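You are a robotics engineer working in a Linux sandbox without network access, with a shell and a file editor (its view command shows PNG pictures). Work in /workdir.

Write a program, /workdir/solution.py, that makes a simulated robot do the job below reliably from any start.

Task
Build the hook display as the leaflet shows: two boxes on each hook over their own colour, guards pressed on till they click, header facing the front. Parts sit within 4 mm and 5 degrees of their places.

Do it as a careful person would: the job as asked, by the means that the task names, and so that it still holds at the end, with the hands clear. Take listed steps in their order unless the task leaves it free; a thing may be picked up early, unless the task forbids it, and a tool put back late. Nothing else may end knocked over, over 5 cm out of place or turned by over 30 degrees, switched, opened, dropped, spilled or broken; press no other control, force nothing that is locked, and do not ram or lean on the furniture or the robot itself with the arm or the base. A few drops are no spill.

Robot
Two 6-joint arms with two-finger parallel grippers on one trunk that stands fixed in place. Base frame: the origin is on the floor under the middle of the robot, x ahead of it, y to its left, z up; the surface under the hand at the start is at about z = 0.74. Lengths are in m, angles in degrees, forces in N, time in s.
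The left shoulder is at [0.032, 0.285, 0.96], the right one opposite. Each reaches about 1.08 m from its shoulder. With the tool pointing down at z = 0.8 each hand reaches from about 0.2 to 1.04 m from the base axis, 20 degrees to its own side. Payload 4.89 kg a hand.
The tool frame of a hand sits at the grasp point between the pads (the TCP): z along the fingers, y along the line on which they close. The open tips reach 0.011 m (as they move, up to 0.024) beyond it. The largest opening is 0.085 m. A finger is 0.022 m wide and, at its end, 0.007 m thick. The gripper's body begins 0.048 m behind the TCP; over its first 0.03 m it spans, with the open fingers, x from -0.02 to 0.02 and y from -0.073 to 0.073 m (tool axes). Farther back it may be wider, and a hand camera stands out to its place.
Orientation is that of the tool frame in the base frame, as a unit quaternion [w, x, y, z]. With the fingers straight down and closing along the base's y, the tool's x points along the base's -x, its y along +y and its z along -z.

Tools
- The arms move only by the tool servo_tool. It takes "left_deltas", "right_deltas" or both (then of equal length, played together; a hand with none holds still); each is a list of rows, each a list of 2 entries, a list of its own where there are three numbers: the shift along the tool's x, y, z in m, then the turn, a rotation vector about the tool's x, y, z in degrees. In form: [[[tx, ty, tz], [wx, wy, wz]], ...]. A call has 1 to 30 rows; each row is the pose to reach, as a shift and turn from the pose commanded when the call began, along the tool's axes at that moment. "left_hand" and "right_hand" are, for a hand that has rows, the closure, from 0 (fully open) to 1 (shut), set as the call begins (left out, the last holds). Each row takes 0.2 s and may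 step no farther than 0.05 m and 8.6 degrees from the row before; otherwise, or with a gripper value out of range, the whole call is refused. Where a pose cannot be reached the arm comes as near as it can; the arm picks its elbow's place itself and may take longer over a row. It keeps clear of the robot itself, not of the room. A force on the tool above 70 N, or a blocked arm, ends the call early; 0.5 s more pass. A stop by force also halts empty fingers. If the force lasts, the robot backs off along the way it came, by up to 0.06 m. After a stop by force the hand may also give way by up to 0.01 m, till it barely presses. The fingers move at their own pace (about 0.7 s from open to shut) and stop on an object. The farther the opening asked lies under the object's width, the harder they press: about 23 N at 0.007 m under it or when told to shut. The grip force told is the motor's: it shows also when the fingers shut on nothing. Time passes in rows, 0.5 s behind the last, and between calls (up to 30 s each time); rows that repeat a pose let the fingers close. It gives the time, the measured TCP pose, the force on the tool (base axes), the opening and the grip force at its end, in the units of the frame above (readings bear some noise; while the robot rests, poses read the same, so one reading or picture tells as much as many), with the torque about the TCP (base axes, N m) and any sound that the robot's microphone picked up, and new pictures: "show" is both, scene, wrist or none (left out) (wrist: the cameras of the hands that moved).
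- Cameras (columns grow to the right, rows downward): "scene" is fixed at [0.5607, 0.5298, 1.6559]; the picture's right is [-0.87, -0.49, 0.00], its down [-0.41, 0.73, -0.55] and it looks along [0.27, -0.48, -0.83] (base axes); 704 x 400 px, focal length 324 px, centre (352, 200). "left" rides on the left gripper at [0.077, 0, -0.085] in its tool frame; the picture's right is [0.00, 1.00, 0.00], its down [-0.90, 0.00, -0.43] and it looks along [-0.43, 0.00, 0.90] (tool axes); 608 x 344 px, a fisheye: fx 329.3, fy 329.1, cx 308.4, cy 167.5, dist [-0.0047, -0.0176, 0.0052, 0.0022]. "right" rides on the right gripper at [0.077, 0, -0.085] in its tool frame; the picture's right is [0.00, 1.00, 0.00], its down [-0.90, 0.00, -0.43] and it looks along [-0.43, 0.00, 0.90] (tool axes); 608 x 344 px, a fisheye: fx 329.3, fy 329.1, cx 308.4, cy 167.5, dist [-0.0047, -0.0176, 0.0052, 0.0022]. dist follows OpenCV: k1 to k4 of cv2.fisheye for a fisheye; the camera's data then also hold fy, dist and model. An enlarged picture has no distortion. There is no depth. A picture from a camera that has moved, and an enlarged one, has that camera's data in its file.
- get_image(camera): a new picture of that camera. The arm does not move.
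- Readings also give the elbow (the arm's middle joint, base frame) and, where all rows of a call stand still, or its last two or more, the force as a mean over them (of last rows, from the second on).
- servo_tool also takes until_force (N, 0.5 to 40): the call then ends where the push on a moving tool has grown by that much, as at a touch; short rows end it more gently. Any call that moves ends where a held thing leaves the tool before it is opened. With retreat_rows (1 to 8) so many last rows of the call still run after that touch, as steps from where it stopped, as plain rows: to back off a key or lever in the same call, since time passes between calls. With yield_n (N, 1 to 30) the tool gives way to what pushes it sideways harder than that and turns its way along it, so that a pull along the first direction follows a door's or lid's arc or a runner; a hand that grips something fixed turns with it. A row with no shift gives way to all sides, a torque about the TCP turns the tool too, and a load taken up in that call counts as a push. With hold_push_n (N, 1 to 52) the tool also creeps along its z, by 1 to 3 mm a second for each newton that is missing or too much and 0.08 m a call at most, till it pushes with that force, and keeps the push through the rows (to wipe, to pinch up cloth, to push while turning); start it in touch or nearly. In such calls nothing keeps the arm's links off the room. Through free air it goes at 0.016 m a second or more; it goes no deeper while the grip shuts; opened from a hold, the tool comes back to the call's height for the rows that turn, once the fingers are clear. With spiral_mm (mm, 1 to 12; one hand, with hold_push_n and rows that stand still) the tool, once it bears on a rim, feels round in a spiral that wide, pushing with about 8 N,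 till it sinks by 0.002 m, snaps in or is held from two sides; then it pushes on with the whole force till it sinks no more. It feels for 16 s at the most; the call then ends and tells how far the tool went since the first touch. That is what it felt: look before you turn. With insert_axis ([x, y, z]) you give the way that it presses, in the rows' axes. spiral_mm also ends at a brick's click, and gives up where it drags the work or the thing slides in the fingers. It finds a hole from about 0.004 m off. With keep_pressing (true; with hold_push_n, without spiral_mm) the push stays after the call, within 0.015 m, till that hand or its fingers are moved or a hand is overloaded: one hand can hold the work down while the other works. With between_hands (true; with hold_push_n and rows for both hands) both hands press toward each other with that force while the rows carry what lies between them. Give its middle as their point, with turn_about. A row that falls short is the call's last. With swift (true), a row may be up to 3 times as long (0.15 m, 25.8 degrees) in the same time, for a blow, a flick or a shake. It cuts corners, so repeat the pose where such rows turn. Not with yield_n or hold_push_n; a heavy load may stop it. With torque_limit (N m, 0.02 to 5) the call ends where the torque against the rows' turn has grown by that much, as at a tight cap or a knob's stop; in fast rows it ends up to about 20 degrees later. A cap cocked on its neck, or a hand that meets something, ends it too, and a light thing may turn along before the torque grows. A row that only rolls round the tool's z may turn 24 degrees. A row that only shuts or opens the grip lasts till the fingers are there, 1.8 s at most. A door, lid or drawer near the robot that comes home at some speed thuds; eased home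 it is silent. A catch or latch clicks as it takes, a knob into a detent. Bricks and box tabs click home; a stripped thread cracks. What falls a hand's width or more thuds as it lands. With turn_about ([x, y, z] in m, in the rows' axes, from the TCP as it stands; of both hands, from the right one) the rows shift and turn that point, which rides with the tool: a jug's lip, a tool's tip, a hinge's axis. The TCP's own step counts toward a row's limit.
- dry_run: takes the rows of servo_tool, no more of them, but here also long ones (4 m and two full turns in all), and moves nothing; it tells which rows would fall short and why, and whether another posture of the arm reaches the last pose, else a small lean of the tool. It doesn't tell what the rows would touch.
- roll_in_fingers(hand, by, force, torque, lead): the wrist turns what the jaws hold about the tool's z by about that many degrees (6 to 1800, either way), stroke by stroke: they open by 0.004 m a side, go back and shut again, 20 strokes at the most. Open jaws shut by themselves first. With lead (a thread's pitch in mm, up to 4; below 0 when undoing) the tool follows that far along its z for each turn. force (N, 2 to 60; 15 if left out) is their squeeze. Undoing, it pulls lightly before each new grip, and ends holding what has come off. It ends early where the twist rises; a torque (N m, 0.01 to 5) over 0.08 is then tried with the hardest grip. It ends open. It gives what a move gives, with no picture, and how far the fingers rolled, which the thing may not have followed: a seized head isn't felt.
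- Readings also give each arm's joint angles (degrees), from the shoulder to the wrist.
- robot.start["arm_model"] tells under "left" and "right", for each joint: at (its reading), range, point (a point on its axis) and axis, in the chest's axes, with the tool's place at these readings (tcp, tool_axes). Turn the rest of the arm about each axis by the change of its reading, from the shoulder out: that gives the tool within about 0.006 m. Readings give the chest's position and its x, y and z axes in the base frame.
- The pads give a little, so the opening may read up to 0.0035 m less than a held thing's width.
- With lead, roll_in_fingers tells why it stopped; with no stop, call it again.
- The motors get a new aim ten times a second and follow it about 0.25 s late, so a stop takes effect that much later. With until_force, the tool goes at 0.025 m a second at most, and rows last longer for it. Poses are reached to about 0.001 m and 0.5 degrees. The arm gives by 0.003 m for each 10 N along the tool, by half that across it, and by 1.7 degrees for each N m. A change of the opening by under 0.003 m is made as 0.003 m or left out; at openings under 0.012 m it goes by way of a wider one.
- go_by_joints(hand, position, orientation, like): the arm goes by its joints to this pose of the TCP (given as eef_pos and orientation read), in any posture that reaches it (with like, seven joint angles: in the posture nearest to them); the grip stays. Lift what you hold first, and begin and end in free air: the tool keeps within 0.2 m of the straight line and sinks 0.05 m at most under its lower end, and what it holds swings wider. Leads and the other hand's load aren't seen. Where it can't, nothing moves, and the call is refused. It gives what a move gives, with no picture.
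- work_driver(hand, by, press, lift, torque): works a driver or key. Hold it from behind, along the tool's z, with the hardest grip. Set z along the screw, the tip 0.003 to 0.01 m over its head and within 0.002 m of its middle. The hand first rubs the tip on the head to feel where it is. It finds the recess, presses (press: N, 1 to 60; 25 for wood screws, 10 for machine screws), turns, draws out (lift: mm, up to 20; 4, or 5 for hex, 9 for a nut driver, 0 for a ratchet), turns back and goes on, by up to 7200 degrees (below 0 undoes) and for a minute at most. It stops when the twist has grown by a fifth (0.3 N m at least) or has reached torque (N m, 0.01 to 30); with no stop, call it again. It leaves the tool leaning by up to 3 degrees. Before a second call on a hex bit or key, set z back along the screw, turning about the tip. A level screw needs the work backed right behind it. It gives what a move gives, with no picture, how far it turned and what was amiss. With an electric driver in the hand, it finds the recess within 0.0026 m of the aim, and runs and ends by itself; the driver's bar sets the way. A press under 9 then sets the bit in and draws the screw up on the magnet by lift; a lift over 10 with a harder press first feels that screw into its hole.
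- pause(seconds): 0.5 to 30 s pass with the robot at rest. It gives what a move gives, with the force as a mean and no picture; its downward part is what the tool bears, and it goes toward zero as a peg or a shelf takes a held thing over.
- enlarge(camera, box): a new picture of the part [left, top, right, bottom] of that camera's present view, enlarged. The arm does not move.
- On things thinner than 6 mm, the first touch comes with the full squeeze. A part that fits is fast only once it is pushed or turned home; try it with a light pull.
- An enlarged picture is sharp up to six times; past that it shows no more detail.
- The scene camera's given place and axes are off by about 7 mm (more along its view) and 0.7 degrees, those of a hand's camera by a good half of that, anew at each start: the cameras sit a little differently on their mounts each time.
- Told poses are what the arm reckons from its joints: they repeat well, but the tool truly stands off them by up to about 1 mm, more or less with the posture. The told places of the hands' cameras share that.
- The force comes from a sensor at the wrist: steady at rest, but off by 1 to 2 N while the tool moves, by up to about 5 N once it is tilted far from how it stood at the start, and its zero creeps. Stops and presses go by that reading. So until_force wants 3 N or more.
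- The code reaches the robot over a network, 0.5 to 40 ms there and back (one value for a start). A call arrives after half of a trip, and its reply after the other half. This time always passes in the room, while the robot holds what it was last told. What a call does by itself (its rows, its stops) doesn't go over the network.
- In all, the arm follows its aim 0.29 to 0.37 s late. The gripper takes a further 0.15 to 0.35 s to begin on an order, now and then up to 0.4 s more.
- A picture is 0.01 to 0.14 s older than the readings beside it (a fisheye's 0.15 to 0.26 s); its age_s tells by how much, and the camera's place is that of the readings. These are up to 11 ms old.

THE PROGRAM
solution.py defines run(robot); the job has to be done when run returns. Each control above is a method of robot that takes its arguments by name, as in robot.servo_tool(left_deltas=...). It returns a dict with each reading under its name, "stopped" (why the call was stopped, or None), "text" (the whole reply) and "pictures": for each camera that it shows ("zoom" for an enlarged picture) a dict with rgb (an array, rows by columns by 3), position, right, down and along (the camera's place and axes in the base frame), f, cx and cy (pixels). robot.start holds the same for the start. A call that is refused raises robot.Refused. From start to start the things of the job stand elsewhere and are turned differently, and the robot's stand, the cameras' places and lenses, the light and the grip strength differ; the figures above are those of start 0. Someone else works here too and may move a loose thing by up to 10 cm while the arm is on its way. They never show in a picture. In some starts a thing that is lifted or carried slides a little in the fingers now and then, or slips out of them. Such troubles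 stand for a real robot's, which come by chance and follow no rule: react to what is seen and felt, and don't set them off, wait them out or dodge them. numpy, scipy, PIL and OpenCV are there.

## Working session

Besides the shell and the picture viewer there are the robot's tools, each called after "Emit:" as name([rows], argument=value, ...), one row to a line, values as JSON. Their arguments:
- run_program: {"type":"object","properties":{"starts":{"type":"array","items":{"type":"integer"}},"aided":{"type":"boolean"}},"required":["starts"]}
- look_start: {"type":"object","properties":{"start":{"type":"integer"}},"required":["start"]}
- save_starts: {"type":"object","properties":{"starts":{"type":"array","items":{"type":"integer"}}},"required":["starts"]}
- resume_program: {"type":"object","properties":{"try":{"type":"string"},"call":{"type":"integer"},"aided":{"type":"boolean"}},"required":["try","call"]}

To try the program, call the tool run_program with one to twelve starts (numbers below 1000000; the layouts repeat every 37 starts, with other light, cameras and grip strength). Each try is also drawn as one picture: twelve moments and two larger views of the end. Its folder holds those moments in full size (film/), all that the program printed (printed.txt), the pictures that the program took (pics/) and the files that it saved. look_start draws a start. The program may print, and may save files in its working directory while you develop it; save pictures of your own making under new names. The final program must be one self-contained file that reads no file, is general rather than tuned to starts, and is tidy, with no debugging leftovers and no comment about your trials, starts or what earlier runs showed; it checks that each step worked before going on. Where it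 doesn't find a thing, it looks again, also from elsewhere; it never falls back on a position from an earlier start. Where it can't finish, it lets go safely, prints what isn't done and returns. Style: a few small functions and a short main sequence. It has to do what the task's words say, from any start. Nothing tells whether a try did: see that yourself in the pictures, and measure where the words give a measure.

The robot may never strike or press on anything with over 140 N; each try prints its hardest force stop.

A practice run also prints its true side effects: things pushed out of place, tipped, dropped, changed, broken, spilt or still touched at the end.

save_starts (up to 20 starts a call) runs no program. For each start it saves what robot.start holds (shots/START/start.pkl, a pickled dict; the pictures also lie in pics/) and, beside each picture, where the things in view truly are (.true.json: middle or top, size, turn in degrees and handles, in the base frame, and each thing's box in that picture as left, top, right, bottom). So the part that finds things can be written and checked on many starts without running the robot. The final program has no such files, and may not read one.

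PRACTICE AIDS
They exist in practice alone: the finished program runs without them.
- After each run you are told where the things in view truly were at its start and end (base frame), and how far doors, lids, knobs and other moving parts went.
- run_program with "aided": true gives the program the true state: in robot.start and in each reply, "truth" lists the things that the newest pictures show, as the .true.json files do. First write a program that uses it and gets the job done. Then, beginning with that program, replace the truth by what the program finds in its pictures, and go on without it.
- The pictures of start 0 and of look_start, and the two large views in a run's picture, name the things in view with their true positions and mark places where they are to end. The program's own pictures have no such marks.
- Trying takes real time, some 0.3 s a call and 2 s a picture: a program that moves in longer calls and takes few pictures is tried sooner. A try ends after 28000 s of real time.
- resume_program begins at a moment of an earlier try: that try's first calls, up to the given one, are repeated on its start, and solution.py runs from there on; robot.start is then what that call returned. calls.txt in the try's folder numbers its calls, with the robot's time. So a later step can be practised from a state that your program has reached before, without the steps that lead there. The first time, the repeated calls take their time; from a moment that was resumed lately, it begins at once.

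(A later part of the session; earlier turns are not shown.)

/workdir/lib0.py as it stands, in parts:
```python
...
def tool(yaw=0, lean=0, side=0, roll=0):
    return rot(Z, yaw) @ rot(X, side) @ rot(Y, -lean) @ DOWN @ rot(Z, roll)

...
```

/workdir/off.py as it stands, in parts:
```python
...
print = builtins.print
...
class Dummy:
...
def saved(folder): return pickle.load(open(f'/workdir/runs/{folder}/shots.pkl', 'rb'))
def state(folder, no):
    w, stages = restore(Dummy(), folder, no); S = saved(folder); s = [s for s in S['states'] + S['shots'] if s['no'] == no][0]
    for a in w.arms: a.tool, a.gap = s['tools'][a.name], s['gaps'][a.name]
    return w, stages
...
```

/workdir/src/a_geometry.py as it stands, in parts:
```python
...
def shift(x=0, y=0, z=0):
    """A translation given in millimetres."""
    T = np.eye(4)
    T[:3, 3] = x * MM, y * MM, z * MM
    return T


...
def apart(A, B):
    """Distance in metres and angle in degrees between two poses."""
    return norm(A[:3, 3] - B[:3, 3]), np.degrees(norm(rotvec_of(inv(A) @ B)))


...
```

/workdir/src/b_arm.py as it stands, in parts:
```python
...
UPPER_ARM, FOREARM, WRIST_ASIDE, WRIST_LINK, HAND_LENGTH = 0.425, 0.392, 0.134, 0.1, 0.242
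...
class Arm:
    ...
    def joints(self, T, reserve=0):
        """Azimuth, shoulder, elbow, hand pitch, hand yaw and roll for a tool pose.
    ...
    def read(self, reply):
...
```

```bash
cd /workdir; cat src/g_task.py; cat src/z_debug.py drop.py mk.sh
```

```text
# ---------------------------------------------------------------- handling

IN_THE_FINGERS = freedom(4, 1, 4, 1.2, 5, 1.5)
LIFTS = {PANEL: 0.035, HOOK: 0.045}


def reach(arm, take, grip):
    """Feels forward from a hover to a grip's pose."""
    arm.grip = grip
    if abs(arm.gap - grip.opening) > 2 * MM:
        arm.set_gap(grip.opening)
    arm.go([take @ shift(z=-45)])
    if arm.follow([take], step=0.005, until_force=9) and apart(arm.tool, take)[0] > 2.5 * MM:
        raise Trouble('the fingers met something on their way')
    arm.follow([take])


def close_on(arm, kind):
    """Shuts the fingers, gently on a carton, and checks that the part is between them."""
    width = arm.grip.width
    arm.set_gap(width - 4 * MM if kind in BOXES.values() else 0)
    if not width - 3.3 * MM < arm.gap < width + 2 * MM:
        raise Trouble(f'the fingers shut at {arm.gap / MM:.1f} mm instead of {width / MM:.0f} mm')


def open_fingers(arm, place=None):
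    """Opens a little. With a place, the hand goes there meanwhile."""
    arm.held = None
    arm.servo([arm.aim if place is None else place], max(letting_go(arm.grip), arm.gap + 4 * MM))


def withdraw(arm):
    arm.grip = None
    arm.go([arm.aim @ RETREAT], step=0.012)


def let_go(arm):
    open_fingers(arm)
    withdraw(arm)


def take_hold(world, plan):
    """Takes a last look at a thing from above it and grips it. If the other hand holds it, that one then lets go."""
    arm, thing = plan.arm, plan.thing
    if arm.room(plan.take @ HOVER, arm.gap, world.obstacles()) < 5 * MM:
        world.set_gap(arm, plan.grip.opening)
    world.move(arm, plan.take @ HOVER, [plan.take])
    world.set_gap(arm, max(plan.grip.opening, 0.06))
    view = world.picture(arm)
    if arm.other.held:
        see_in_hand(world, arm.other, [view, world.picture(arm.other)])
    elif not thing.on_display and not world.refit(thing, [view], freedom(2.5, 2.5, 0.4, 0.5, 0.5, 3)):
        raise Trouble(f'the {thing.kind.name} is not where it was')
    for gone in world.missing(view, thing):
        raise Trouble(f'a {gone.kind.name} is not where it was')
    reach(arm, thing.pose @ inv(plan.start) @ plan.take, plan.grip)
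    close_on(arm, thing.kind)
    arm.held, arm.grasp, arm.held_gap, arm.taken_from = thing, plan.grasp, arm.gap, arm.tool @ plan.grasp
    if arm.other.held:
        let_go(arm.other)


def pick_up(world, plan, lift=None):
    take_hold(world, plan)
    plan.arm.go([pose(LIFTS.get(plan.thing.kind, 0.02) * Z if lift is None else lift) @ plan.arm.aim], step=0.012)


def hold_up(world, plan, place):
    """Picks a thing up and holds it at this pose."""
    pick_up(world, plan)
    world.move(plan.arm, place @ inv(plan.grasp))


def carry(arm, places, **options):
    """Moves the held thing through these poses."""
    return arm.follow([place @ inv(arm.grasp) for place in places], **options)


def see_in_hand(world, arm, views):
    """Measures how the held thing sits in the fingers, and tells whether it could."""
    seen = any(world.refit(arm.held, views, scale * IN_THE_FINGERS, arm.tool @ shift(z=12), least)
               for scale, least in ((1, None), (2.5, None), (1, 0.3)))
    arm.grasp = inv(arm.tool) @ arm.held.pose
    return seen


def set_down(world, arm, place):
    """Lowers the held thing until it stands at this pose, and lets go."""
    if not arm.held.on_display:
        above = pose(LIFTS.get(arm.held.kind, 0.025) * Z) @ place
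        world.move(arm, above @ inv(arm.grasp), [place @ inv(arm.grasp)])
        see_in_hand(world, arm, [world.picture(arm, arm.held.outline())])
        carry(arm, [above], step=0.01)
    carry(arm, [place], step=0.004, until_force=7)
    let_go(arm)


def back_up(world, arm, hook):
    """Puts the shut fingers just behind a hook, or else behind a tab near it, where they take the push on its rod."""
    options = [(grip.cost + cost + 80 * abs((inv(hook.pose) @ T)[1, 3]), T, grip)
               for thing in (hook, world.all(PANEL)[0]) for grip in BACKSTOPS[thing.kind]
               for cost, T, _ in takes(arm, thing, grip, np.concatenate([world.obstacles(thing), world.in_the_way(arm)]))]
    if not options:
        raise Trouble('the panel cannot be backed up')
    _, take, grip = min(options, key=lambda option: option[0])
    world.set_gap(arm, 0)
    world.move(arm, take @ RETREAT)
    reach(arm, take, grip)


def put_away(world, arm):
    """Sets the held thing down where it was taken, or else on a free spot; failing that, on whatever lies below it."""
    thing = arm.held
    grip = dataclasses.replace(arm.grip, held=inv(arm.grasp))
    others = (place @ twin for place in resting_places(world, thing) if not thing.on_display
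              for _, twin, _ in deliveries(arm, thing.kind, grip, lowering(place), world.obstacles(thing))[:1])
    supported = thing.on_display or apply(arm.taken_from, thing.kind.hull.points)[:, 2].min() < TABLE + 0.03
    for place in itertools.chain([arm.taken_from] * int(supported), itertools.islice(others, 5)):
        try:
            return set_down(world, arm, place)
        except Trouble as trouble:
            if not arm.held:
                raise
            print(f'Could not set the {thing.kind.name} down there: {trouble}.')
    arm.follow([shift(z=-300) @ arm.aim], step=0.005, until_force=7)
    thing.dropped = True
    let_go(arm)


def free_hands(world):
    """Draws empty hands back from what they were at, and puts a held thing away."""
    for arm in sorted(world.arms, key=lambda arm: arm.held is not None):
        if arm.held:
            put_away(world, arm)
        elif arm.grip:
            let_go(arm)


# ---------------------------------------------------------------- the leaflet

class Step:
    """One part's place on the display, and the way there as shifts from it: a hover, further stations and a last push.

    From the last station on, the part stays on the display if it is let go. Boxes work their way forward on the rods
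    with each later step, so they are hung a lead of some millimetres to the rear.
    """

    def __init__(self, name, kind, base, offset, stations, lead=0.0):
        self.name, self.kind, self.base, self.offset = name, kind, base, offset
        self.stations, self.lead = stations, lead
        self.thing, self.done, self.clicked = None, False, False

    def goal(self):
        return self.base.thing.pose @ self.offset

    def approach(self):
        """The shifts that are left to go through. A part that sits amiss only has to be lifted a little."""
        stations = self.stations
        if self.thing and self.kind is not GUARD:
            stations = [shift(z=max(0, self.error()[0][2])) @ stations[-2], *stations[-2:]]
        return shift(x=self.lead) @ np.array(stations)

    def outline(self, thing):
        """Points on a thing, on this place and, for a guard, on its hook."""
        things = [thing, Thing(self.kind, self.goal())] + [self.base.thing] * (self.kind is GUARD)
        return np.concatenate([thing.outline() for thing in things])

    def error(self):
        """How far the part is from its place, in millimetres along the place's axes and in degrees."""
        off = inv(self.goal()) @ self.thing.pose
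        tilt = np.degrees(np.arccos(np.clip(off[2, 2], -1, 1)))
        angle = tilt if self.kind is GUARD else np.degrees(norm(rotvec_of(off @ alternatives(self.kind)), axis=1).min())
        return (apply(off, self.kind.centre) - self.kind.centre) / MM, angle

    def fits(self):
        offset, angle = self.error()
        return self.clicked if self.kind is GUARD else norm(offset) < 3.4 and angle < 3.8


def leaflet_stages(foot, colours):
    """The leaflet's steps. Those within a stage may be done in any order.

    The panel leans forward against its stop, so what goes over its top is aimed a little to the rear, where it gives.
    """
    start = Step('foot', FOOT, None, None, [])
    start.thing, start.done = foot, True
    panel = Step('panel', PANEL, start, shift(40, 0, 16), [shift(z=z) for z in (40, 10, -1.5)])
    hooks = [Step(f'hook over {colour}', HOOK, panel, shift(0, y, 160), [shift(-22, 0, 32)] + [shift(1.3, 0, z) for z in (30, 9, -1.5)])
             for y, colour in zip(HOOK_PLACES, colours)]
    rear, front = ([Step(f'{name} {colour} box', BOXES[colour], hook, shift(x, 0, -115.3),
                         [shift(-110 - x, 0, 4), shift(z=4), shift(z=1.5)], lead) for hook, colour in zip(hooks, colours)]
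                   for name, x, lead in (('rear', -28, 2.1), ('front', -52.3, 1.8)))
    guards = [Step(f'guard over {colour}', GUARD, hook, shift(-73, 0, -31) @ turn(Y, -90), [shift(z=24), shift(z=-12)])
              for hook, colour in zip(hooks, colours)]
    header = Step('header', HEADER, panel, shift(z=165), [shift(0.7, 0, z) for z in (24, 7, -1)])
    return [[panel], hooks, rear, front, guards, [header]]


def open_steps(stages):
    """What is left to do in the first stage that is not finished."""
    return next(filter(None, ([step for step in stage if not step.done] for stage in stages)), [])


# ---------------------------------------------------------------- checking the display

NEAR_ITS_PLACE = freedom(3, 3, 3, 2, 2, 2)
ALONG_THE_ROD = freedom(7, 2, 2, 3, 3, 4)


def register(world, base, views):
    """Fits the foot or the panel to the pictures, and sets each picture right by it. A larger shift has to fit well."""
    spread = freedom(0.6, 0.6, about_y=0.4 * (base.kind is PANEL), about_z=0.25)
    if not any(world.refit(base, views, scale * spread, base.pose, least) for scale, least in ((1, 0.7), (3, 0.7), (8, 0.7), (1, 0.42))):
        raise Trouble(f'the {base.kind.name} is not where it was')
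    for view in views:
        seen = refine(base.kind, base.pose, [view], world.solids(base), freedom(1, 1, 1), np.eye(4))
        view.told = base.pose @ inv(seen) @ view.told


def both_views(world, step, thing):
    """A picture of a thing and its place from each hand."""
    views = [world.picture(arm, step.outline(thing)) for arm in world.arms]
    register(world, world.all(FOOT if step.kind is PANEL else PANEL)[0], views)
    return views


def check(world, step, views):
    """Looks at how a step's part sits. It is forgotten if it is not there, and counts as loose if it faces the back."""
    thing = step.thing
    seen = any(world.refit(thing, views, spread) for spread in (NEAR_ITS_PLACE, ALONG_THE_ROD))
    if seen and step.kind is HEADER:
        turn_print_forward(world, thing, views)
    step.done = step.clicked or seen and step.fits()
    if not step.done and not (seen and step.error()[1] < 30):
        step.thing, thing.on_display = None, False
        if not seen:
            world.forget(thing)


def find_on_the_way(world, step, views):
    """Looks whether a part that is lacking has come to rest in its place or on the last stretch to it."""
    hover = step.stations[0]
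    seeds = step.goal() @ between(np.eye(4), hover, np.linspace(0, 0.8, 2 + int(norm(hover[:3, 3]) / 0.015)))
    fitted = [fit(step.kind, seed, views, world.solids(), ALONG_THE_ROD) for seed in seeds]
    new = [(score, i) for i, (place, score) in enumerate(fitted)
           if not any(alike(step.kind, place, other.pose, 0.016, 180) for other in world.all(step.kind))]
    if new and max(new)[0] > step.kind.least + 0.1:
        step.thing = Thing(step.kind, fitted[max(new)[1]][0])
        step.thing.on_display = True
        world.things.append(step.thing)
        check(world, step, views)


def inspect(world, stages):
    """Looks at the display from both sides, and checks every part on it that nothing has been built on."""
    steps = [step for stage in stages for step in stage]
    foot = world.all(FOOT)[0]
    views = world.look_round(apply(foot.pose, slab(-60, 50, -120, 120, 30, 230)), 0.34, ((70, 58), (20, 34)))
    bases = [step.base for step in steps if step.thing]
    register(world, steps[0].thing if steps[0] in bases else foot, views)
    for step in steps[::-1]:
        if step.thing and step not in bases:
            check(world, step, views)
    for step in open_steps(stages):
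        if not step.thing and world.lacks(step.kind):
            find_on_the_way(world, step, views)
    for rear, front in zip(*stages[2:4]):
        boxes = sorted(filter(None, (rear.thing, front.thing)), key=lambda box: -box.pose[0, 3])
        for step, box in itertools.zip_longest((rear, front), boxes):
            step.thing = box
            step.done = box is not None and step.fits()


def recover(world, stages):
    """Frees the hands and finds out how everything stands now."""
    free_hands(world)
    views = overviews(world)
    check_things(world, views)
    inspect(world, stages)
    search_table(world, views)


# ---------------------------------------------------------------- building

PATIENCE, ROUNDS = 16, 70


def lower_in(world, step, arm, way):
    """Takes the held part from the hover to its seat and opens the fingers, unless it is stopped early on."""
    if not carry(arm, way[:-1], step=0.005, settle=0, until_force=9) or apart(arm.held.pose, way[-2])[0] < 3 * MM:
        carry(arm, way[-1:], step=0.004, until_force=9)
        open_fingers(arm)


def press_home(world, step, arm, way):
    """Presses a guard on until it clicks, against the other hand, and then opens the fingers.

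    It is done in one brisk stroke if possible, since the boxes creep along a rod while a held thing touches it.
    """
    hover = way[0]
    carry(arm, [hover])
    back_up(world, arm.other, step.base.thing)
    resting = arm.force
    for depth in (33, 36, 39, 42, 45):
        carry(arm, [hover @ shift(z=-depth)], step=0.007, settle=0)
        step.clicked = 'snap' in arm.heard or 'click' in arm.heard
        on_the_rod = 24 * MM < apart(arm.held.pose, hover)[0] < 34 * MM
        if step.clicked or not on_the_rod or norm(arm.force - resting) > 48:
            break
    if step.clicked:
        open_fingers(arm, hover @ shift(z=-24) @ inv(arm.grasp))
    else:
        carry(arm, [hover], step=0.006)
        let_go(arm.other)


def insert(world, step, plan, stations):
    """Lines the held part up with its place, seen from both hands, and puts it in."""
    arm, seat = plan.arm, press_home if step.kind is GUARD else lower_in
    for miss in ((0, 0), (0, 0), (1, 1), (-1, -1), (1, -1), (-1, 1)):
        tools = step.goal() @ stations @ plan.twin @ inv(arm.grasp)
        busy = np.concatenate([T @ hand_cuboids(letting_go(plan.grip)) for T in (*tools, tools[-1] @ RETREAT)])
        direction = (25, 62) if step.kind is HEADER else (75, 50)
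        world.aim_camera(arm.other, step.outline(arm.held), world.solids(arm.held), 0.3, *direction, keep_off=busy)
        if not see_in_hand(world, arm, both_views(world, step, arm.held)):
            raise Trouble(f'the {step.kind.name} does not show in the fingers')
        way = list(step.goal() @ shift(*miss) @ stations @ plan.twin)
        seat(world, step, arm, way)
        if not arm.held:
            return
        print(f'The {step.name} met resistance; lining it up again.')
        carry(arm, [T for T in way[-2::-1] if apart(T, way[0])[0] <= apart(arm.held.pose, way[0])[0]], step=0.008)
    raise Trouble(f'the {step.kind.name} does not go in')


def put_in_place(world, step, plan):
    """Takes a part to its place, puts it in and looks at how it sits."""
    arm, thing, stations = plan.arm, plan.thing, step.approach()
    if step.thing:
        pick_up(world, plan, step.goal()[:3, 2] * stations[-2, 2, 3])
    else:
        pick_up(world, plan)
        tools = step.goal() @ stations @ plan.twin @ inv(arm.grasp)
        world.move(arm, tools[0], tools[1:])
    insert(world, step, plan, stations)
    thing.on_display, step.thing = True, thing
    if step.clicked:
        thing.pose = step.goal() @ plan.twin
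    withdraw(arm)
    free_hands(world)
    check(world, step, both_views(world, step, thing))
    if not step.thing:
        raise Trouble(f'the {step.kind.name} is not in its place')


@contextlib.contextmanager
def trying(world, plan):
    """Counts it against a plan's grip if what is done with it fails."""
    world.failures[plan.arm, plan.grip] += 1
    yield
    world.failures[plan.arm, plan.grip] -= 1


def regrip(world, step, thing, way):
    """Gets at a part that no single grip takes to its place: by passing it from hand to hand, or by setting it down."""
    if thing.kind is HEADER and thing.pose[2, 2] < 0.5 and (passing := handover(world, thing, way)):
        first, place, second = passing
        with trying(world, first), trying(world, second):
            hold_up(world, first, place)
            put_in_place(world, step, second)
    else:
        plan, place = staging(world, thing, way)
        with trying(world, plan):
            pick_up(world, plan)
            set_down(world, plan.arm, place @ plan.twin)


def work_on(world, steps):
    """Does whichever of these steps is the easiest."""
    options = []
    for step in steps:
        things = [step.thing] if step.thing else [thing for thing in world.all(step.kind) if not thing.on_display]
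        way = [*(step.goal() @ step.approach()[:-1]), step.goal() @ shift(x=step.lead)]
        if things:
            options.append((best_plan(world, things, way), step, things, way))
            if options[-1][0] and options[-1][0].cost < EASY:
                break
    if not options:
        raise Trouble(f'no {steps[0].kind.name} has been found')
    plan, step, things, way = min(options, key=lambda option: option[0].cost if option[0] else 100 + world.dice.random())
    if plan and (plan.cost < 2 * AWKWARD or step.thing):
        with trying(world, plan):
            put_in_place(world, step, plan)
    elif step.thing:
        raise Trouble(f'there is no grip on the {step.name}')
    else:
        regrip(world, step, things[world.dice.integers(len(things))], way)


def build(world, stages):
    """Works through the leaflet until an inspection finds every part in its place, looking again after each setback."""
    setbacks, unsure = 0, False
    for _ in range(ROUNDS):
        try:
            if unsure:
                recover(world, stages)
                unsure = False
            if steps := open_steps(stages):
                work_on(world, steps)
            else:
                inspect(world, stages)
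                if not open_steps(stages):
                    return
        except (Trouble, world.robot.Refused) as trouble:
            print(f'Setback: {trouble}.')
            setbacks, unsure = setbacks + 1, True
            if setbacks > PATIENCE:
                return


def stand_clear(world):
    """Lets go of everything and takes both hands away."""
    for action in [free_hands] + [lambda world, arm=arm: world.park(arm) for arm in world.arms * 2]:
        try:
            action(world)
        except (Trouble, world.robot.Refused) as trouble:
            print(f'While standing clear: {trouble}.')


def run(robot):
    world = World(robot)
    try:
        stages = leaflet_stages(*survey(world))
        build(world, stages)
        undone = [step.name for stage in stages for step in stage if not step.done]
    except (Trouble, robot.Refused) as trouble:
        undone = [f'the whole display, as {trouble}']
    stand_clear(world)
    print('Not done: ' + ', '.join(undone) if undone else 'The display is built.')


# ================================================================ development overlay (not part of the final program)
import pickle, time as _time, traceback, builtins
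np.set_printoptions(precision=1, suppress=True, linewidth=200)
_BS = sum(BACKSTOPS.values(), [])
_D = dict(calls=0, truth={}, shots=[], clock=0, t0=_time.time(), log=[], short=[])
_NAMES = {'teal box': 'lens wipes box', 'yellow box': 'shoe wipes box', 'red box': 'stain wipes box', 'panel': 'peg panel',
          'hook': 'display hook', 'guard': 'tip guard', 'header': 'header sign', 'foot': 'display foot'}
def _log(*a):
    _D['log'].append('%3d %3.0fs ' % (_D['calls'], _D['clock']) + ' '.join(map(str, a)))
    open('log.txt', 'a').write(_D['log'][-1] + '\n')
def print(*a, **k):
    if str(a[0]).startswith('Setback'):
        _D['same'] = _D.get('same', 0) + 1 if _D.get('prev') == a else 0; _D['prev'] = a
        if _D['same'] >= 3: globals()['PATIENCE'] = 0
    _log('>>>', *a); _D['short'].append('%d %s' % (_D['calls'], ' '.join(map(str, a)).replace('Setback: the ', '!').replace(' out of the fingers', '')[:70]))
def _terr(thing):
    T = [t for t in _D.get('last') or [] if t['name'] == _NAMES.get(thing.kind.name, thing.kind.name)]
    if not T: return ''
    t = min(T, key=lambda t: norm(thing.centre() - t['centre']))
    return 'E %s tilt %s' % ((thing.centre() - t['centre']) * 1e3, t['tilt'])
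class _Robot:
    def __init__(s, robot): s.r = robot; s.start = robot.start; s.Refused = robot.Refused
    def __getattr__(s, name):
        def call(**k):
            r = getattr(s.r, name)(**k); _D['calls'] += 1; _D['clock'] = r.get('clock', _D['clock'])
            if r.get('truth'): _D['last'] = r['truth']
            if name == 'enlarge': _D['pic'] = r['pictures']['zoom']
            if r.get('stopped'): _log('   stopped:', r['stopped'][11:95])
            if 'heard:' in r['text']: _log('   heard:', r['text'].partition('heard:')[2][:60].split('\n')[0])
            return r
        return call
def _state(s):
    i = lambda t: None if t is None or t not in s.things else s.things.index(t)
    gi = lambda a: None if a.grip is None else [(k.name, n) for k, G in list(GRIPS.items()) + [(FOOT, _BS)] for n, g in enumerate(G) if g is a.grip][0]
    return dict(no=_D['calls'], errors={a.name: a.mount_error for a in s.arms}, tools={a.name: a.tool for a in s.arms}, gaps={a.name: a.gap for a in s.arms},
        furniture=s.furniture, table=s.table, things=[(t.kind.name, t.pose, t.on_display, t.dropped) for t in s.things],
        lost=[(t.kind.name, t.pose) for t in s.lost], truth=_D.get('last'), colours=_D.get('colours'),
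        arms={a.name: dict(aim=a.aim, mount=a.mount, lens={k: x for k, x in a.lens.items() if k != 'rgb'}, white_balance=a.white_balance, grasp=a.grasp, held_gap=a.held_gap,
                           taken_from=a.taken_from, held=i(a.held), grip=gi(a)) for a in s.arms},
        steps=[(i(st.thing), st.done, st.clicked) for stage in _D.get('stages', []) for st in stage])
_picture = World.picture
def _p(s, arm, points=None):
    v = _picture(s, arm, points); v.no = _D['calls']
    _D['shots'].append(dict(_state(s), arm=arm.name, pic={k: x for k, x in _D['pic'].items() if k != 'rgb'}, body=v.robot_body, balance=arm.white_balance))
    return v
World.picture = _p
_fit = fit
def fit(*a, **k):
    r = _fit(*a, **k); _D['q'] = r[1]; return r
_refit = World.refit
def _r(s, thing, views, spread, frame=None, least=None):
    before = thing.pose.copy(); c = thing.centre(); ok = _refit(s, thing, views, spread, frame, least)
    if len(views) < 6 or not ok:
        _log('   refit', thing.kind.name, [v.no for v in views], 'q %.2f' % _D['q'], 'ok' if ok else 'FAILED', (thing.centre() - c) * 1e3, np.degrees(rotvec_of(thing.pose @ inv(before))), _terr(thing))
    return ok
World.refit = _r
def _wrap(name, before=None, after=None):
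    f = globals()[name]
    def g(*a, **k):
        if before: before(*a, **k)
        r = f(*a, **k)
        if after: after(r, *a, **k)
        return r
    globals()[name] = g
def _mark(w, tag): _D.setdefault('states', []).append(dict(_state(w), tag=tag))
def _checked(r, w, step, views):
    _log('CHECK', step.name, *((step.error()[0], '%.1f deg' % step.error()[1]) if step.thing else ['gone']), 'done' if step.done else 'NOT DONE')
    if not step.done: print('amiss', step.name, *((step.error()[0], '%.1f' % step.error()[1]) if step.thing else ['gone']))
_wrap('pick_up', lambda w, p, *a: _log('PICK', p.thing.kind.name, p.arm.name, 'grip', [g is p.grip for g in GRIPS[p.thing.kind]].index(True), 'cost %.1f' % p.cost, p.thing.centre() * 1e3),
      lambda r, w, p, *a: _log('   gap %.1f' % (p.arm.gap * 1e3), 'force', p.arm.force))
_wrap('hold_up', lambda w, p, place: print('handover'))
_wrap('set_down', lambda w, arm, place: print('set down', arm.held.kind.name))
_wrap('open_fingers', lambda arm, *a: _log('   open', arm.name, arm.held and arm.held.pose[:3, 3] * 1e3, arm.force))
_wrap('back_up', None, lambda r, w, arm, hook: _log('   backstop', arm.name, [g is arm.grip for g in _BS].index(True), arm.force))
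_wrap('check', None, _checked)
_wrap('turn_print_forward', None, lambda r, *a: _log('print evidence %.3f' % r))
_wrap('survey', None, lambda r, w: (_D.update(colours=r[1]), _log('SURVEY', r[1], [t.kind.name[:3] for t in w.things], [a.mount_error * [1e3, 1e3, 1e3, 57, 57, 57] for a in w.arms])))
_wrap('leaflet_stages', None, lambda r, *a: _D.update(stages=r))
_wrap('work_on', lambda w, steps: _mark(w, 'work'))
_wrap('inspect', lambda w, st: (_mark(w, 'inspect'), _log('INSPECT')))
_wrap('find', None, lambda r, kind, *a, **k: _log('   find', kind.name, [((t.centre() * 1e3).astype(int).tolist(), _terr(t), np.round(t.pose[2, :3], 1).tolist()) for t in r]))
_wrap('recover', lambda w, st: (_mark(w, 'recover'), _log('RECOVER')), lambda r, w, st: _log('   lacking', [k.name for k in STOCK if w.lacks(k)]))
_carry = carry
def carry(arm, places, **k):
    r = _carry(arm, places, **k)
    if arm.held and (arm.held.kind is GUARD or r): _log('     at', (arm.held.pose - places[-1])[:3, 3] * 1e3, arm.force, arm.held.pose[:3, 3] * 1e3)
    return r
def restore(robot, folder, no):
    """The world and the stages as they were at call `no` of an earlier try."""
    saved = pickle.load(open(f'/workdir/runs/{folder}/shots.pkl', 'rb'))
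    s = [s for s in saved['states'] + saved['shots'] if s['no'] == no][0]
    robot.start = dict(robot.start, pictures={n: dict(right=X, down=Y, along=Z, position=X) for n in ('left', 'right')})
    w = World(robot); kinds = {k.name: k for k in list(STOCK) + [FOOT]}
    w.furniture, w.table = s['furniture'], s['table']
    for name, T, on, dropped in s['things']:
        w.things.append(Thing(kinds[name], T)); w.things[-1].on_display = on; w.things[-1].dropped = dropped and folder > '018'
    w.lost = [Thing(kinds[name], T) for name, T in s['lost']]
    for a in w.arms:
        a.__dict__.update(s['arms'][a.name]); a.mount_error = s['errors'][a.name]
        a.held = None if a.held is None else w.things[a.held]
        a.grip = a.grip and (_BS if a.grip[0] == 'foot' else GRIPS[kinds[a.grip[0]]])[min(a.grip[1], len(GRIPS.get(kinds[a.grip[0]], _BS)) - 1)]
    stages = leaflet_stages(w.all(FOOT)[0], s['colours'])
    for st, (i, done, clicked) in zip([st for stage in stages for st in stage], s['steps']):
        st.thing, st.done, st.clicked = None if i is None else w.things[i], done, clicked
    _D.update(calls=no, colours=s['colours'])
    return w, stages
def _score(robot):
    """Worst true error of each kind of part against the foot, mm."""
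    T = {(t['name'], tuple(t['centre'])): t for c in ('scene', 'left', 'right') for t in robot.get_image(camera=c).get('truth') or []}.values()
    foot = [t for t in T if t['name'] == 'display foot'] or [t for s in _D['shots'] for t in s['truth'] or [] if t['name'] == 'display foot'][-1:]
    if not foot: return ''
    if not any(t['name'] == 'header sign' for t in T): T = _D['last']
    F = inv(pose(foot[0]['centre']) @ turn(Z, foot[0]['yaw'] + 90)); out = []
    for key, places in (('panel', [(40, 0, 82.5)]), ('hook', [(1, y, 133.5) for y in HOOK_PLACES]), ('box', [(x, y, 84) for x in (12.5, -12) for y in HOOK_PLACES]),
                        ('guard', [(-43, y, 122) for y in HOOK_PLACES]), ('header', [(40, 0, 186)])):
        P = [apply(F, np.array(t['centre'])) * 1e3 for t in T if t['name'].split()[-1] == key or t['name'].split()[0] == key == 'header']
        E = [min((p - q for p in P), key=norm) for q in places] if P else []
        out.append(key + ' ' + (' '.join('%.0f' % e[0] for e in E) + ' ' if key == 'box' else '') + '%.1f' % max(map(norm, E), default=-1))
    return 'TRUE ' + '; '.join(out)
_run = run
def run(robot):
    try: _run(_Robot(robot)); builtins.print(_score(robot))
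    except Exception: builtins.print(traceback.format_exc()[-900:])
    builtins.print(' | '.join(_D['short'])[:400], '...', _D['short'][-1:] if len(' | '.join(_D['short'])) > 400 else '', '| real %.0f s' % (_time.time() - _D['t0']))
    pickle.dump(dict(shots=_D['shots'], states=_D.get('states', [])), open('shots.pkl', 'wb'))

# forced drops, to practise the recovery
PATIENCE = 30
_QUOTA = {'hook': 2, 'box': 2, 'guard': 2, 'header': 1, 'panel': 0}; _CHANCE = {'hook': 0.55, 'box': 0.35, 'guard': 0.5, 'header': 1, 'panel': 1}
_go = Arm.go
def _dropping(arm, waypoints, step=0.04):
    rng = _D.setdefault('rng', np.random.default_rng(int(abs(arm.tool[:3, 3].sum()) * 1e6)))
    key = arm.held and arm.held.kind.name.split()[-1]
    if arm.held and not arm.held.on_display and len(waypoints) > 3 and _QUOTA[key] and rng.random() < _CHANCE[key]:
        _QUOTA[key] -= 1; n = rng.integers(2, len(waypoints)); thing = arm.held
        arm.follow(waypoints[:n], step, settle=0); print('DROP', key, (thing.centre() * 1e3).astype(int)); arm.held = None
        arm.servo([arm.aim], arm.gap + 0.014); thing.dropped = True
        raise Trouble(f'the {thing.kind.name} was dropped')
    _go(arm, waypoints, step)
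Arm.go = _dropping
#!/bin/bash
# mk.sh [final] : builds solution.py from src/
cd /workdir; if [ "$1" = final ]; then cat src/[a-h]_*.py > solution.py; else cat src/[a-h]_*.py src/z_debug.py $1 > solution.py; fi; python3 -m py_compile solution.py && wc -l solution.py
```

```bash
cd /workdir; cat off.py; cat sub.py; echo ------; grep -v refit runs/024_start52/log.txt | cut -c1-200 | tail -50; sed -n 160,185p runs/024_start52/calls.txt | cut -c1-300
```

```text
# offline access to saved states of a try
import pickle, glob, json, time, sys, os, builtins
os.chdir('/tmp')
for f in sorted(glob.glob('/workdir/src/[a-h]_*.py')) + ['/workdir/src/z_debug.py']: exec(compile(open(f).read(), f, 'exec'))
print = builtins.print
def _log(*a):
    if VERBOSE: print(*a)
VERBOSE = False
class Dummy:
    start = pickle.load(open('/workdir/shots/0/start.pkl', 'rb'))
@functools.cache
def saved(folder): return pickle.load(open(f'/workdir/runs/{folder}/shots.pkl', 'rb'))
def state(folder, no):
    w, stages = restore(Dummy(), folder, no); S = saved(folder); s = [s for s in S['states'] + S['shots'] if s['no'] == no][0]
    for a in w.arms: a.tool, a.gap = s['tools'][a.name], s['gaps'][a.name]
    return w, stages
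def view(w, folder, no):
    shots = saved(folder)['shots']; i = [s['no'] for s in shots].index(no); s = shots[i]
    files = sorted(glob.glob(f'/workdir/runs/{folder}/pics/*_zoom.png'), key=lambda f: int(f.split('/')[-1].split('_')[0]))
    rgb = cv2.imread(files[i - len(shots)])[..., ::-1]
    arm = w.arms[s['arm'] == 'right']; arm.white_balance = s['balance']
    v = View(dict(s['pic'], rgb=rgb, position=apply(s['tools'][s['arm']], CAMERA_PLACE)), arm, s['body']); v.rgb = np.ascontiguousarray(rgb); v.no = no; v.truth = s['truth']; return v
def draw(view, things, scale=1, crop=None):
    im = cv2.resize(view.rgb, None, fx=scale, fy=scale, interpolation=cv2.INTER_CUBIC)
    for t in things:
        s = visible_samples(t.kind, t.pose, view, np.concatenate([NOTHING] + [o.cuboids() for o in things if o is not t]))
        if not len(s): continue
        a, b = (view.project(apply(t.pose, t.kind.points[s] + d * t.kind.tangents[s]))[0] for d in (-0.0008, 0.0008))
        for p, q in zip(a, b): cv2.line(im, *(tuple((((e + .5) * scale - .5) * 16).astype(int).tolist()) for e in (p, q)), (255, 0, 255), 1, cv2.LINE_AA, 4)
    if crop is not None:
        c = (view.project(np.array(crop[0])[None])[0][0] * scale).astype(int); h = crop[1]
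        im = np.pad(im, ((2000, 2000), (2000, 2000), (0, 0)))[c[1] + 2000 - h:c[1] + 2000 + h, c[0] + 2000 - h:c[0] + 2000 + h]
    return im
def sheet(ims, cols, scale=1):
    ims = list(ims)
    while len(ims) % cols: ims.append(np.zeros_like(ims[0]))
    m = np.vstack([np.hstack(ims[i:i + cols]) for i in range(0, len(ims), cols)])
    cv2.imwrite('/workdir/v/m.png', cv2.resize(m, None, fx=scale, fy=scale, interpolation=cv2.INTER_AREA)[:, :, ::-1])
def blockers(w, arm, T, gap, *skip):
    q = arm.joints(T)
    if q is None: return 'unreachable'
    H = np.concatenate([T @ hand_cuboids(round(gap, 3)), arm.links(q)]); out = []
    for t in [t for t in w.things if t not in skip] + [None]:
        C = w.furniture if t is None else t.cuboids()
        c = [(clearance(H[i:i + 1], C), i) for i in range(len(H))]
        if min(c)[0] < 0.002: out.append((t.kind.name if t else 'furniture', round(min(c)[0] * 1e3, 1), min(c)[1]))
    return out
def grid(ims, cols, width=520):
    ims = [cv2.resize(im, (width, int(width * im.shape[0] / im.shape[1])), interpolation=cv2.INTER_AREA) for im in ims]
    h = max(i.shape[0] for i in ims); sheet([np.pad(i, ((0, h - i.shape[0]), (0, 0), (0, 0))) for i in ims], cols)
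def sub(path, old, new, count=1):
    path='/workdir/src/'+path; s=open(path).read(); assert s.count(old)>=1,(path,old); open(path,'w').write(s.replace(old,new,count))
def cut(path, start, end, new):
    path='/workdir/src/'+path; s=open(path).read(); a=s.index(start); b=s.index(end,a) if end else len(s); open(path,'w').write(s[:a]+new+s[b:])
------
 19  40s print evidence -0.092
 19  40s    find teal box [([953, 236, 787], 'E [ 1.4 -1.5  0. ] tilt 0', [-0.0, -0.0, 1.0]), ([653, 231, 787], 'E [ 0.5 -0.3  0. ] tilt 0', [0.0, 0.0, 1.0])]
 19  40s    find yellow box [([968, 47, 787], 'E [ 0.5 -0.9  0. ] tilt 0', [0.0, 0.0, 1.0]), ([683, 336, 787], 'E [0.9 0.5 0. ] tilt 0', [-0.0, -0.0, 1.0])]
 19  40s    find red box [([759, 281, 787], 'E [ 1.2 -0.4  0. ] tilt 0', [0.0, -0.0, 1.0]), ([655, 93, 787], 'E [ 0.4 -0.3  0. ] tilt 0', [0.0, -0.0, 1.0])]
 19  40s    find guard [([631, -165, 750], 'E [ 0.6 -0.2  0. ] tilt 0', [0.0, -0.0, 1.0]), ([821, -241, 750], 'E [ 0.8 -1.   0. ] tilt 0', [0.0, 0.0, 1.0]), ([623, -343, 750], 'E [-0.3 -0.1  0. ] tilt
 35 100s SURVEY ('teal', 'yellow', 'red') ['foo', 'pan', 'hoo', 'pan', 'hea', 'tea', 'tea', 'yel', 'yel', 'red', 'red', 'gua', 'gua', 'gua', 'hoo', 'hoo', 'hoo'] [array([-2.9,  2.1,  3.2,  0.3, -0.5, 
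 35 100s PICK panel right grip 0 cost 0.7 [ 981.9 -344.3  836.4]
 44 120s    gap 25.6 force [ 1.8  1.3 -4.5]
 51 139s    open right [834.7 -50.  756.9] [1.3 1.  1.4]
 55 143s CHECK panel [0.1 0.2 0.7] 0.2 deg done
 55 143s PICK hook right grip 8 cost 1.4 [ 816.1 -295.6  779.7]
 64 158s    gap 4.4 force [ 0.5  0.3 -1.2]
 71 176s    open right [835.3  26.  916. ] [0.2 0.  1.5]
 75 179s CHECK hook over teal [ 0.6  0.5 -1.1] 0.6 deg done
 75 179s PICK hook right grip 8 cost 1.3 [ 805.6 -344.5  780. ]
 84 195s    gap 4.4 force [ 0.4  1.1 -1.8]
 85 196s >>> DROP hook [ 776 -268  852]
 86 198s    heard:  thud
 86 198s >>> Setback: the hook was dropped.
 86 198s RECOVER
 86 198s    open right None [ 0.8  0.7 -0.3]
105 243s INSPECT
115 271s CHECK hook over teal [ 0.6  0.6 -0.7] 0.7 deg done
115 271s    find hook [([756, -241, 749], 'E [0.  0.7 3. ] tilt 96', [0.0, -1.0, 0.0])]
115 271s    lacking []
115 271s PICK hook right grip 8 cost 2.1 [ 794.7 -393.4  780. ]
124 316s    gap 4.4 force [ 0.7  1.  -1. ]
126 321s >>> DROP hook [ 791 -365  833]
127 322s >>> Setback: the hook was dropped.
127 322s RECOVER
127 322s    open right None [ 0.4  0.4 -0.7]
144 357s INSPECT
154 386s CHECK hook over teal [ 0.5  0.5 -0.8] 0.7 deg done
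154 386s    find hook [([742, -404, 750], 'E [-0.8  0.8  3. ] tilt 96', [0.0, -1.0, 0.0])]
154 386s    lacking []
154 386s PICK hook right grip 323 cost 6.7 [ 755.8 -242.4  750. ]
163 432s    gap 4.4 force [-1.2  0.4 -0.7]
169 447s    open right [ 835.  -127.2  915.9] [-1.5  2.5 -3.1]
171 449s >>> Setback: the right arm was stopped: fell short.
171 449s RECOVER
174 453s >>> Setback: the right arm has no free way back.
174 453s RECOVER
177 457s >>> Setback: the right arm has no free way back.
177 457s RECOVER
180 460s >>> Setback: the right arm has no free way back.
180 460s RECOVER
183 464s >>> Setback: the right arm has no free way back.
187 472s >>> While standing clear: the right arm has no free way back.
191 477s >>> While standing clear: the right arm has no free way back.
191 477s >>> Not done: hook over yellow, hook over red, rear teal box, rear yellow box, rear red box, front teal box, front yellow box, front red box, guard over teal, guard over yellow, guard over re
160 428.3 s servo_tool
161 429.3 s servo_tool
162 430.6 s servo_tool
163 432.4 s servo_tool
164 437.9 s servo_tool
165 441.5 s servo_tool
166 441.6 s enlarge
167 441.6 s enlarge
168 445.1 s servo_tool
169 446.6 s servo_tool
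170 447.8 s servo_tool
171 448.8 s servo_tool
172 450.3 s servo_tool
173 451.7 s servo_tool
174 453.0 s servo_tool
175 454.2 s servo_tool
176 455.5 s servo_tool
177 456.7 s servo_tool
178 457.9 s servo_tool
179 459.2 s servo_tool
180 460.4 s servo_tool
181 461.7 s servo_tool
182 462.9 s servo_tool
183 464.2 s servo_tool
184 468.6 s servo_tool
185 469.9 s servo_tool
```

```bash
cd /workdir; cat lying.py; ls runs/024_start52; ls runs
```

```text
exec(open('/workdir/off.py').read())
rng = np.random.default_rng(int(sys.argv[3]) if len(sys.argv) > 3 else 0)
name = sys.argv[1]; N = int(sys.argv[2]); out = collections.Counter()
folders = ['022_start%d' % k for k in (38, 44, 45, 46, 47, 48)]
for n in range(N):
    F = folders[n % 6]; S = [s for s in saved(F)['states'] if s['tag'] == 'work']
    cands = []
    for s in S:
        w, stages = state(F, s['no']); st = open_steps(stages)
        if st and st[0].kind.name.endswith(name) and not st[0].thing: cands.append(s['no'])
    w, stages = state(F, cands[rng.integers(len(cands))]); step = open_steps(stages)[0]; kind = step.kind
    thing = [t for t in w.all(kind) if not t.on_display][0]
    for _ in range(500):
        share = rng.uniform(0, 1); p = share * thing.centre() + (1 - share) * step.goal()[:3, 3] + rng.normal(0, 0.04, 3); p[2] = TABLE
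        pi = rng.integers(len(kind.postures)) if kind is not HEADER else 1
        T = pose(p) @ turn(Z, rng.uniform(0, 360)) @ kind.postures[pi] @ kind.twins[rng.integers(len(kind.twins))]
        if clearance(T @ kind.cuboids, w.obstacles(thing)) > 0.002 and p[0] > w.table[0, 3] - 0.19: break
    else: continue
    if os.environ.get('ONLY') and pi != int(os.environ['ONLY']): continue
    thing.pose = T; way = [*(step.goal() @ step.approach()[:-1]), step.goal()]; t0 = time.time(); hist = []
    for k in range(5):
        plan = best_plan(w, [thing], way)
        if plan and plan.cost < 2 * AWKWARD: hist.append('direct %.0f' % plan.cost); break
        r = staging(w, thing, way)
        if not r: hist.append('NONE %d lifts' % sum(bool(takes(a, thing, g, w.obstacles(thing))) for g, a in choices(w, kind)) + (' (%.0f)' % plan.cost if plan else '') + ' near %.0f' % (clearance(thing.cuboids(), w.obstacles(thing)[np.arange(len(w.obstacles(thing))) > 0], 0.1) * 1e3)); break
        p2, place = r
        hist.append('stage %.0f to %d' % (p2.cost, np.argmin([abs(P[2, :3] - place[2, :3]).sum() for P in kind.postures]))); thing.pose = place
    else: hist.append('LOOP')
    out[pi, ' '.join(h.split()[0] for h in hist)] += 1
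    if hist[-1][0] in 'NL' or len(sys.argv) > 4: print(F, step.name, 'posture', pi, 'at', (inv(w.table) @ pose(p))[:2, 3] * 1e3, 'yaw %.0f' % np.degrees(np.arctan2(T[1, 1], T[0, 1])), hist, '%.0f s' % (time.time() - t0), flush=True)
for k in sorted(out): print(k, out[k])
calls.txt
film
film.png
log.txt
pics
printed.txt
shots.pkl
solution.py
002_start0
003_start7
004_start5
005_start5
006_start5
007_start5
008_start10
008_start12
008_start18
009_start0
009_start1
009_start10
009_start12
009_start18
009_start2
009_start3
009_start5
010_start5
011_start5
012_start5
013_start1
013_start11
013_start14
013_start15
013_start16
013_start17
013_start19
013_start4
013_start8
013_start9
014_start16
015_start1
016_start1
017_start10
017_start2
017_start38
017_start40
018_start40
019_start10
019_start38
019_start40
019_start41
019_start42
019_start43
019_start44
019_start45
020_start0
021_start38
022_start10
022_start38
022_start44
022_start45
022_start46
022_start47
022_start48
022_start49
022_start50
022_start51
023_start45
024_start49
024_start50
024_start51
024_start52
024_start53
024_start54
024_start55
```

```bash
cd /workdir; cat > t52.py <<'E'
exec(open('/workdir/off.py').read())
F='024_start52'
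for s in sorted(saved(F)['states']+saved(F)['shots'], key=lambda s:s['no']):
    if s['no']>=160:
        w,st=state(F,s['no']); a=w.arms[1]
        def raw(T):
            self=a
            wrist = T[:3, 3] - HAND_LENGTH * T[:3, 2] - self.base
            radius = np.hypot(wrist[0], wrist[1])
            azimuth = np.arctan2(wrist[1], wrist[0]) + self.side * np.arcsin(WRIST_ASIDE / radius)
            c, s = np.cos(azimuth), np.sin(azimuth)
            x, _, z = (np.array([[c, s, 0], [-s, c, 0], [0, 0, 1]]) @ T[:3, :3]).T
            pitch, yaw = np.arctan2(-z[0], -z[2]), np.arccos(np.clip(-self.side * z[1], -1, 1))
            out = c * wrist[0] + s * wrist[1] - WRIST_LINK * np.cos(pitch)
            up = wrist[2] + WRIST_LINK * np.sin(pitch)
            bend = (out ** 2 + up ** 2 - UPPER_ARM ** 2 - FOREARM ** 2) / (2 * UPPER_ARM * FOREARM)
            elbow = np.arccos(np.clip(bend, -1, 1))
            shoulder = np.arctan2(out, up) - np.arctan2(FOREARM * np.sin(elbow), UPPER_ARM + FOREARM * bend)
            link = np.array([np.cos(pitch), 0, -np.sin(pitch)])
            roll = np.arctan2(self.side * link @ np.cross(x, z), -link @ x)
            return radius, np.degrees([azimuth, shoulder, elbow, shoulder + elbow - pitch, yaw, roll, pitch])
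        print(s['no'], s.get('tag'), a.tool[:3,3]*1e3, np.round(a.tool[:3,2],2), raw(a.tool), a.joints(a.tool) is not None, apart(a.aim,a.tool))
        if s['no']==167:
            for d in (0,20,40,55,70): print('   retreat',d, raw(a.tool@shift(z=-d-0)), raw(shift(z=-30)@a.tool@shift(z=-d)))
print(Dummy.start['arm_model']['right'])
E
python3 t52.py
```

```text
166 None [ 753.1 -143.7  917.2] [-0.3  0.9 -0. ] (np.float64(0.77650072235367), array([ -6.4,  66.3,  40.5,  17. ,  26.1, -90.4,  89.8])) True (np.float64(0.0006267437495579207), np.float64(0.12772767416237002))
167 None [ 753.1 -143.7  917.2] [-0.3  0.9 -0. ] (np.float64(0.77650072235367), array([ -6.4,  66.3,  40.5,  17. ,  26.1, -90.4,  89.8])) True (np.float64(0.0006267437495579207), np.float64(0.12772767416237002))
   retreat 0 (np.float64(0.77650072235367), array([ -6.4,  66.3,  40.5,  17. ,  26.1, -90.4,  89.8])) (np.float64(0.77650072235367), array([ -6.4,  68.2,  41.2,  19.6,  26.1, -90.4,  89.8]))
   retreat 20 (np.float64(0.782312934773623), array([ -7.7,  67.5,  38. ,  15.7,  27.5, -90.4,  89.8])) (np.float64(0.782312934773623), array([ -7.7,  69.4,  38.7,  18.3,  27.5, -90.4,  89.8]))
   retreat 40 (np.float64(0.7885896789225298), array([ -9. ,  68.9,  35.2,  14.3,  28.8, -90.4,  89.8])) (np.float64(0.7885896789225298), array([ -9. ,  70.8,  35.9,  16.9,  28.8, -90.4,  89.8]))
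   retreat 55 (np.float64(0.7935954860817995), array([-10. ,  70.1,  32.7,  13. ,  29.7, -90.4,  89.8])) (np.float64(0.7935954860817995), array([-10. ,  71.9,  33.5,  15.6,  29.7, -90.4,  89.8]))
   retreat 70 (np.float64(0.7988516182975905), array([-10.9,  71.5,  29.9,  11.6,  30.7, -90.4,  89.8])) (np.float64(0.7988516182975905), array([-10.9,  73.2,  30.8,  14.2,  30.7, -90.4,  89.8]))
171 recover [ 783.6 -161.7  883.8] [-0.4  0.9 -0. ] (np.float64(0.828422121194283), array([ -6.6,  86.4,   3.8,   1. ,  32. , -89.3,  89.2])) False (np.float64(0.0), np.float64(1.3469801240929248e-15))
174 recover [ 789.  -187.4  906.1] [-0.4  0.9 -0. ] (np.float64(0.8297845754946676), array([ -8.4,  86.4,   0.1,  -1.5,  33. , -88.3,  88. ])) False (np.float64(0.0), np.float64(8.907383270511118e-16))
177 recover [ 792.7 -207.7  923.3] [-0.4  0.9 -0. ] (np.float64(0.8298626813168458), array([ -9.9,  83.8,   2.6,  -0.6,  33.6, -87.5,  87. ])) False (np.float64(0.0), np.float64(2.253302920244257e-15))
180 recover [ 795.4 -227.   940.6] [-0.4  0.9 -0. ] (np.float64(0.8295125682797386), array([-11.4,  82.7,   2.1,  -1.4,  34.2, -86.8,  86.2])) False (np.float64(0.0), np.float64(3.4345674992691127e-15))
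{'at': [8.43, 19.83, 0.0, 81.11, 100.96, 89.99, 8.45], 'range': [[-170.0, 170.0], [-95.0, 112.0], [0.0, 0.0], [2.0, 164.0], [-66.0, 273.0], [-170.0, 170.0], [-175.0, 175.0]], 'point': [[0.06, -0.42, 0.0], [0.0398, -0.2835, 0.0], [0.0398, -0.2835, 0.0], [0.2016, -0.3919, 0.3998], [0.5823, -0.3355, 0.3254], [0.5637, -0.2099, 0.3254], [0.6626, -0.1952, 0.2255]], 'axis': [[0.0, 0.0, 1.0], [-0.1467, 0.9892, 0.0], [0.0, 0.0, 0.0], [-0.1467, 0.9892, 0.0], [0.1467, -0.9892, 0.0], [-0.9892, -0.1467, -0.0004], [0.0003, 0.0003, -1.0]], 'slides': [False, False, False, False, False, False, False], 'tcp': [0.6627, -0.1951, 0.0834], 'tool_axes': [[-1.0, 0.0002, -0.0003], [0.0002, 1.0, 0.0003], [0.0003, 0.0003, -1.0]]}
```

```bash
cd /workdir; for f in runs/*/log.txt; do grep -H -B7 "slipped out" $f | grep -E "PICK|gap|stopped|heard|slipped" | sed 's/runs.//; s/.log.txt//' | cut -c1-190; done | head -80
```

```text
017_start38- 35 100s PICK panel right grip 0 cost 0.5 [1011.2 -428.2  836.1]
017_start38- 44 119s    stopped: stopped in row 5 (right hand): the held thing left the tool; the commanded pose is now the measured one
017_start38: 44 119s >>> Setback: the panel slipped out of the fingers.
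019_start10-114 242s    stopped: stopped in row 8 (right hand): the force on the tool changed by as much as was asked; the commanded pose now lies on the row's line, as far along as t
019_start10:119 249s >>> Setback: the hook slipped out of the fingers.
019_start44- 35 100s PICK panel right grip 0 cost 0.9 [ 999.5 -242.9  836.9]
019_start44- 44 120s    stopped: stopped in row 5 (right hand): the held thing left the tool; the commanded pose is now the measured one
019_start44: 44 120s >>> Setback: the panel slipped out of the fingers.
022_start10-131 294s PICK yellow box left grip 0 cost 3.2 [720.8 319.  787. ]
022_start10-139 311s    gap 49.2 force [0.3 0.1 1.3]
022_start10-141 319s    stopped: row 15 (left hand): the held thing left the tool; the commanded pose is now the meas
022_start10-141 319s    heard:  thud
022_start10:141 319s >>> Setback: the yellow box slipped out of the fingers.
022_start10-223 500s PICK red box left grip 6 cost 2.8 [916.2 208.5 787. ]
022_start10-231 516s    gap 49.2 force [0.5 1.  2.1]
022_start10-232 520s    stopped: row 16 (left hand): the held thing left the tool; the commanded pose is now the meas
022_start10-232 520s    heard:  thud
022_start10:232 520s >>> Setback: the red box slipped out of the fingers.
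022_start10-426 973s PICK header left grip 402 cost 5.7 [1003.3  -49.2  768. ]
022_start10-435 995s    gap 3.9 force [ 1.2 -0.7  0.8]
022_start10-436 998s    stopped: row 8 (left hand): the held thing left the tool; the commanded pose is now the measu
022_start10:436 998s >>> Setback: the header slipped out of the fingers.
024_start53- 35  99s PICK panel right grip 0 cost 0.8 [1065.7 -374.1  836. ]
024_start53- 44 120s    stopped: row 5 (right hand): the held thing left the tool; the commanded pose is now the meas
024_start53: 44 120s >>> Setback: the panel slipped out of the fingers.
```

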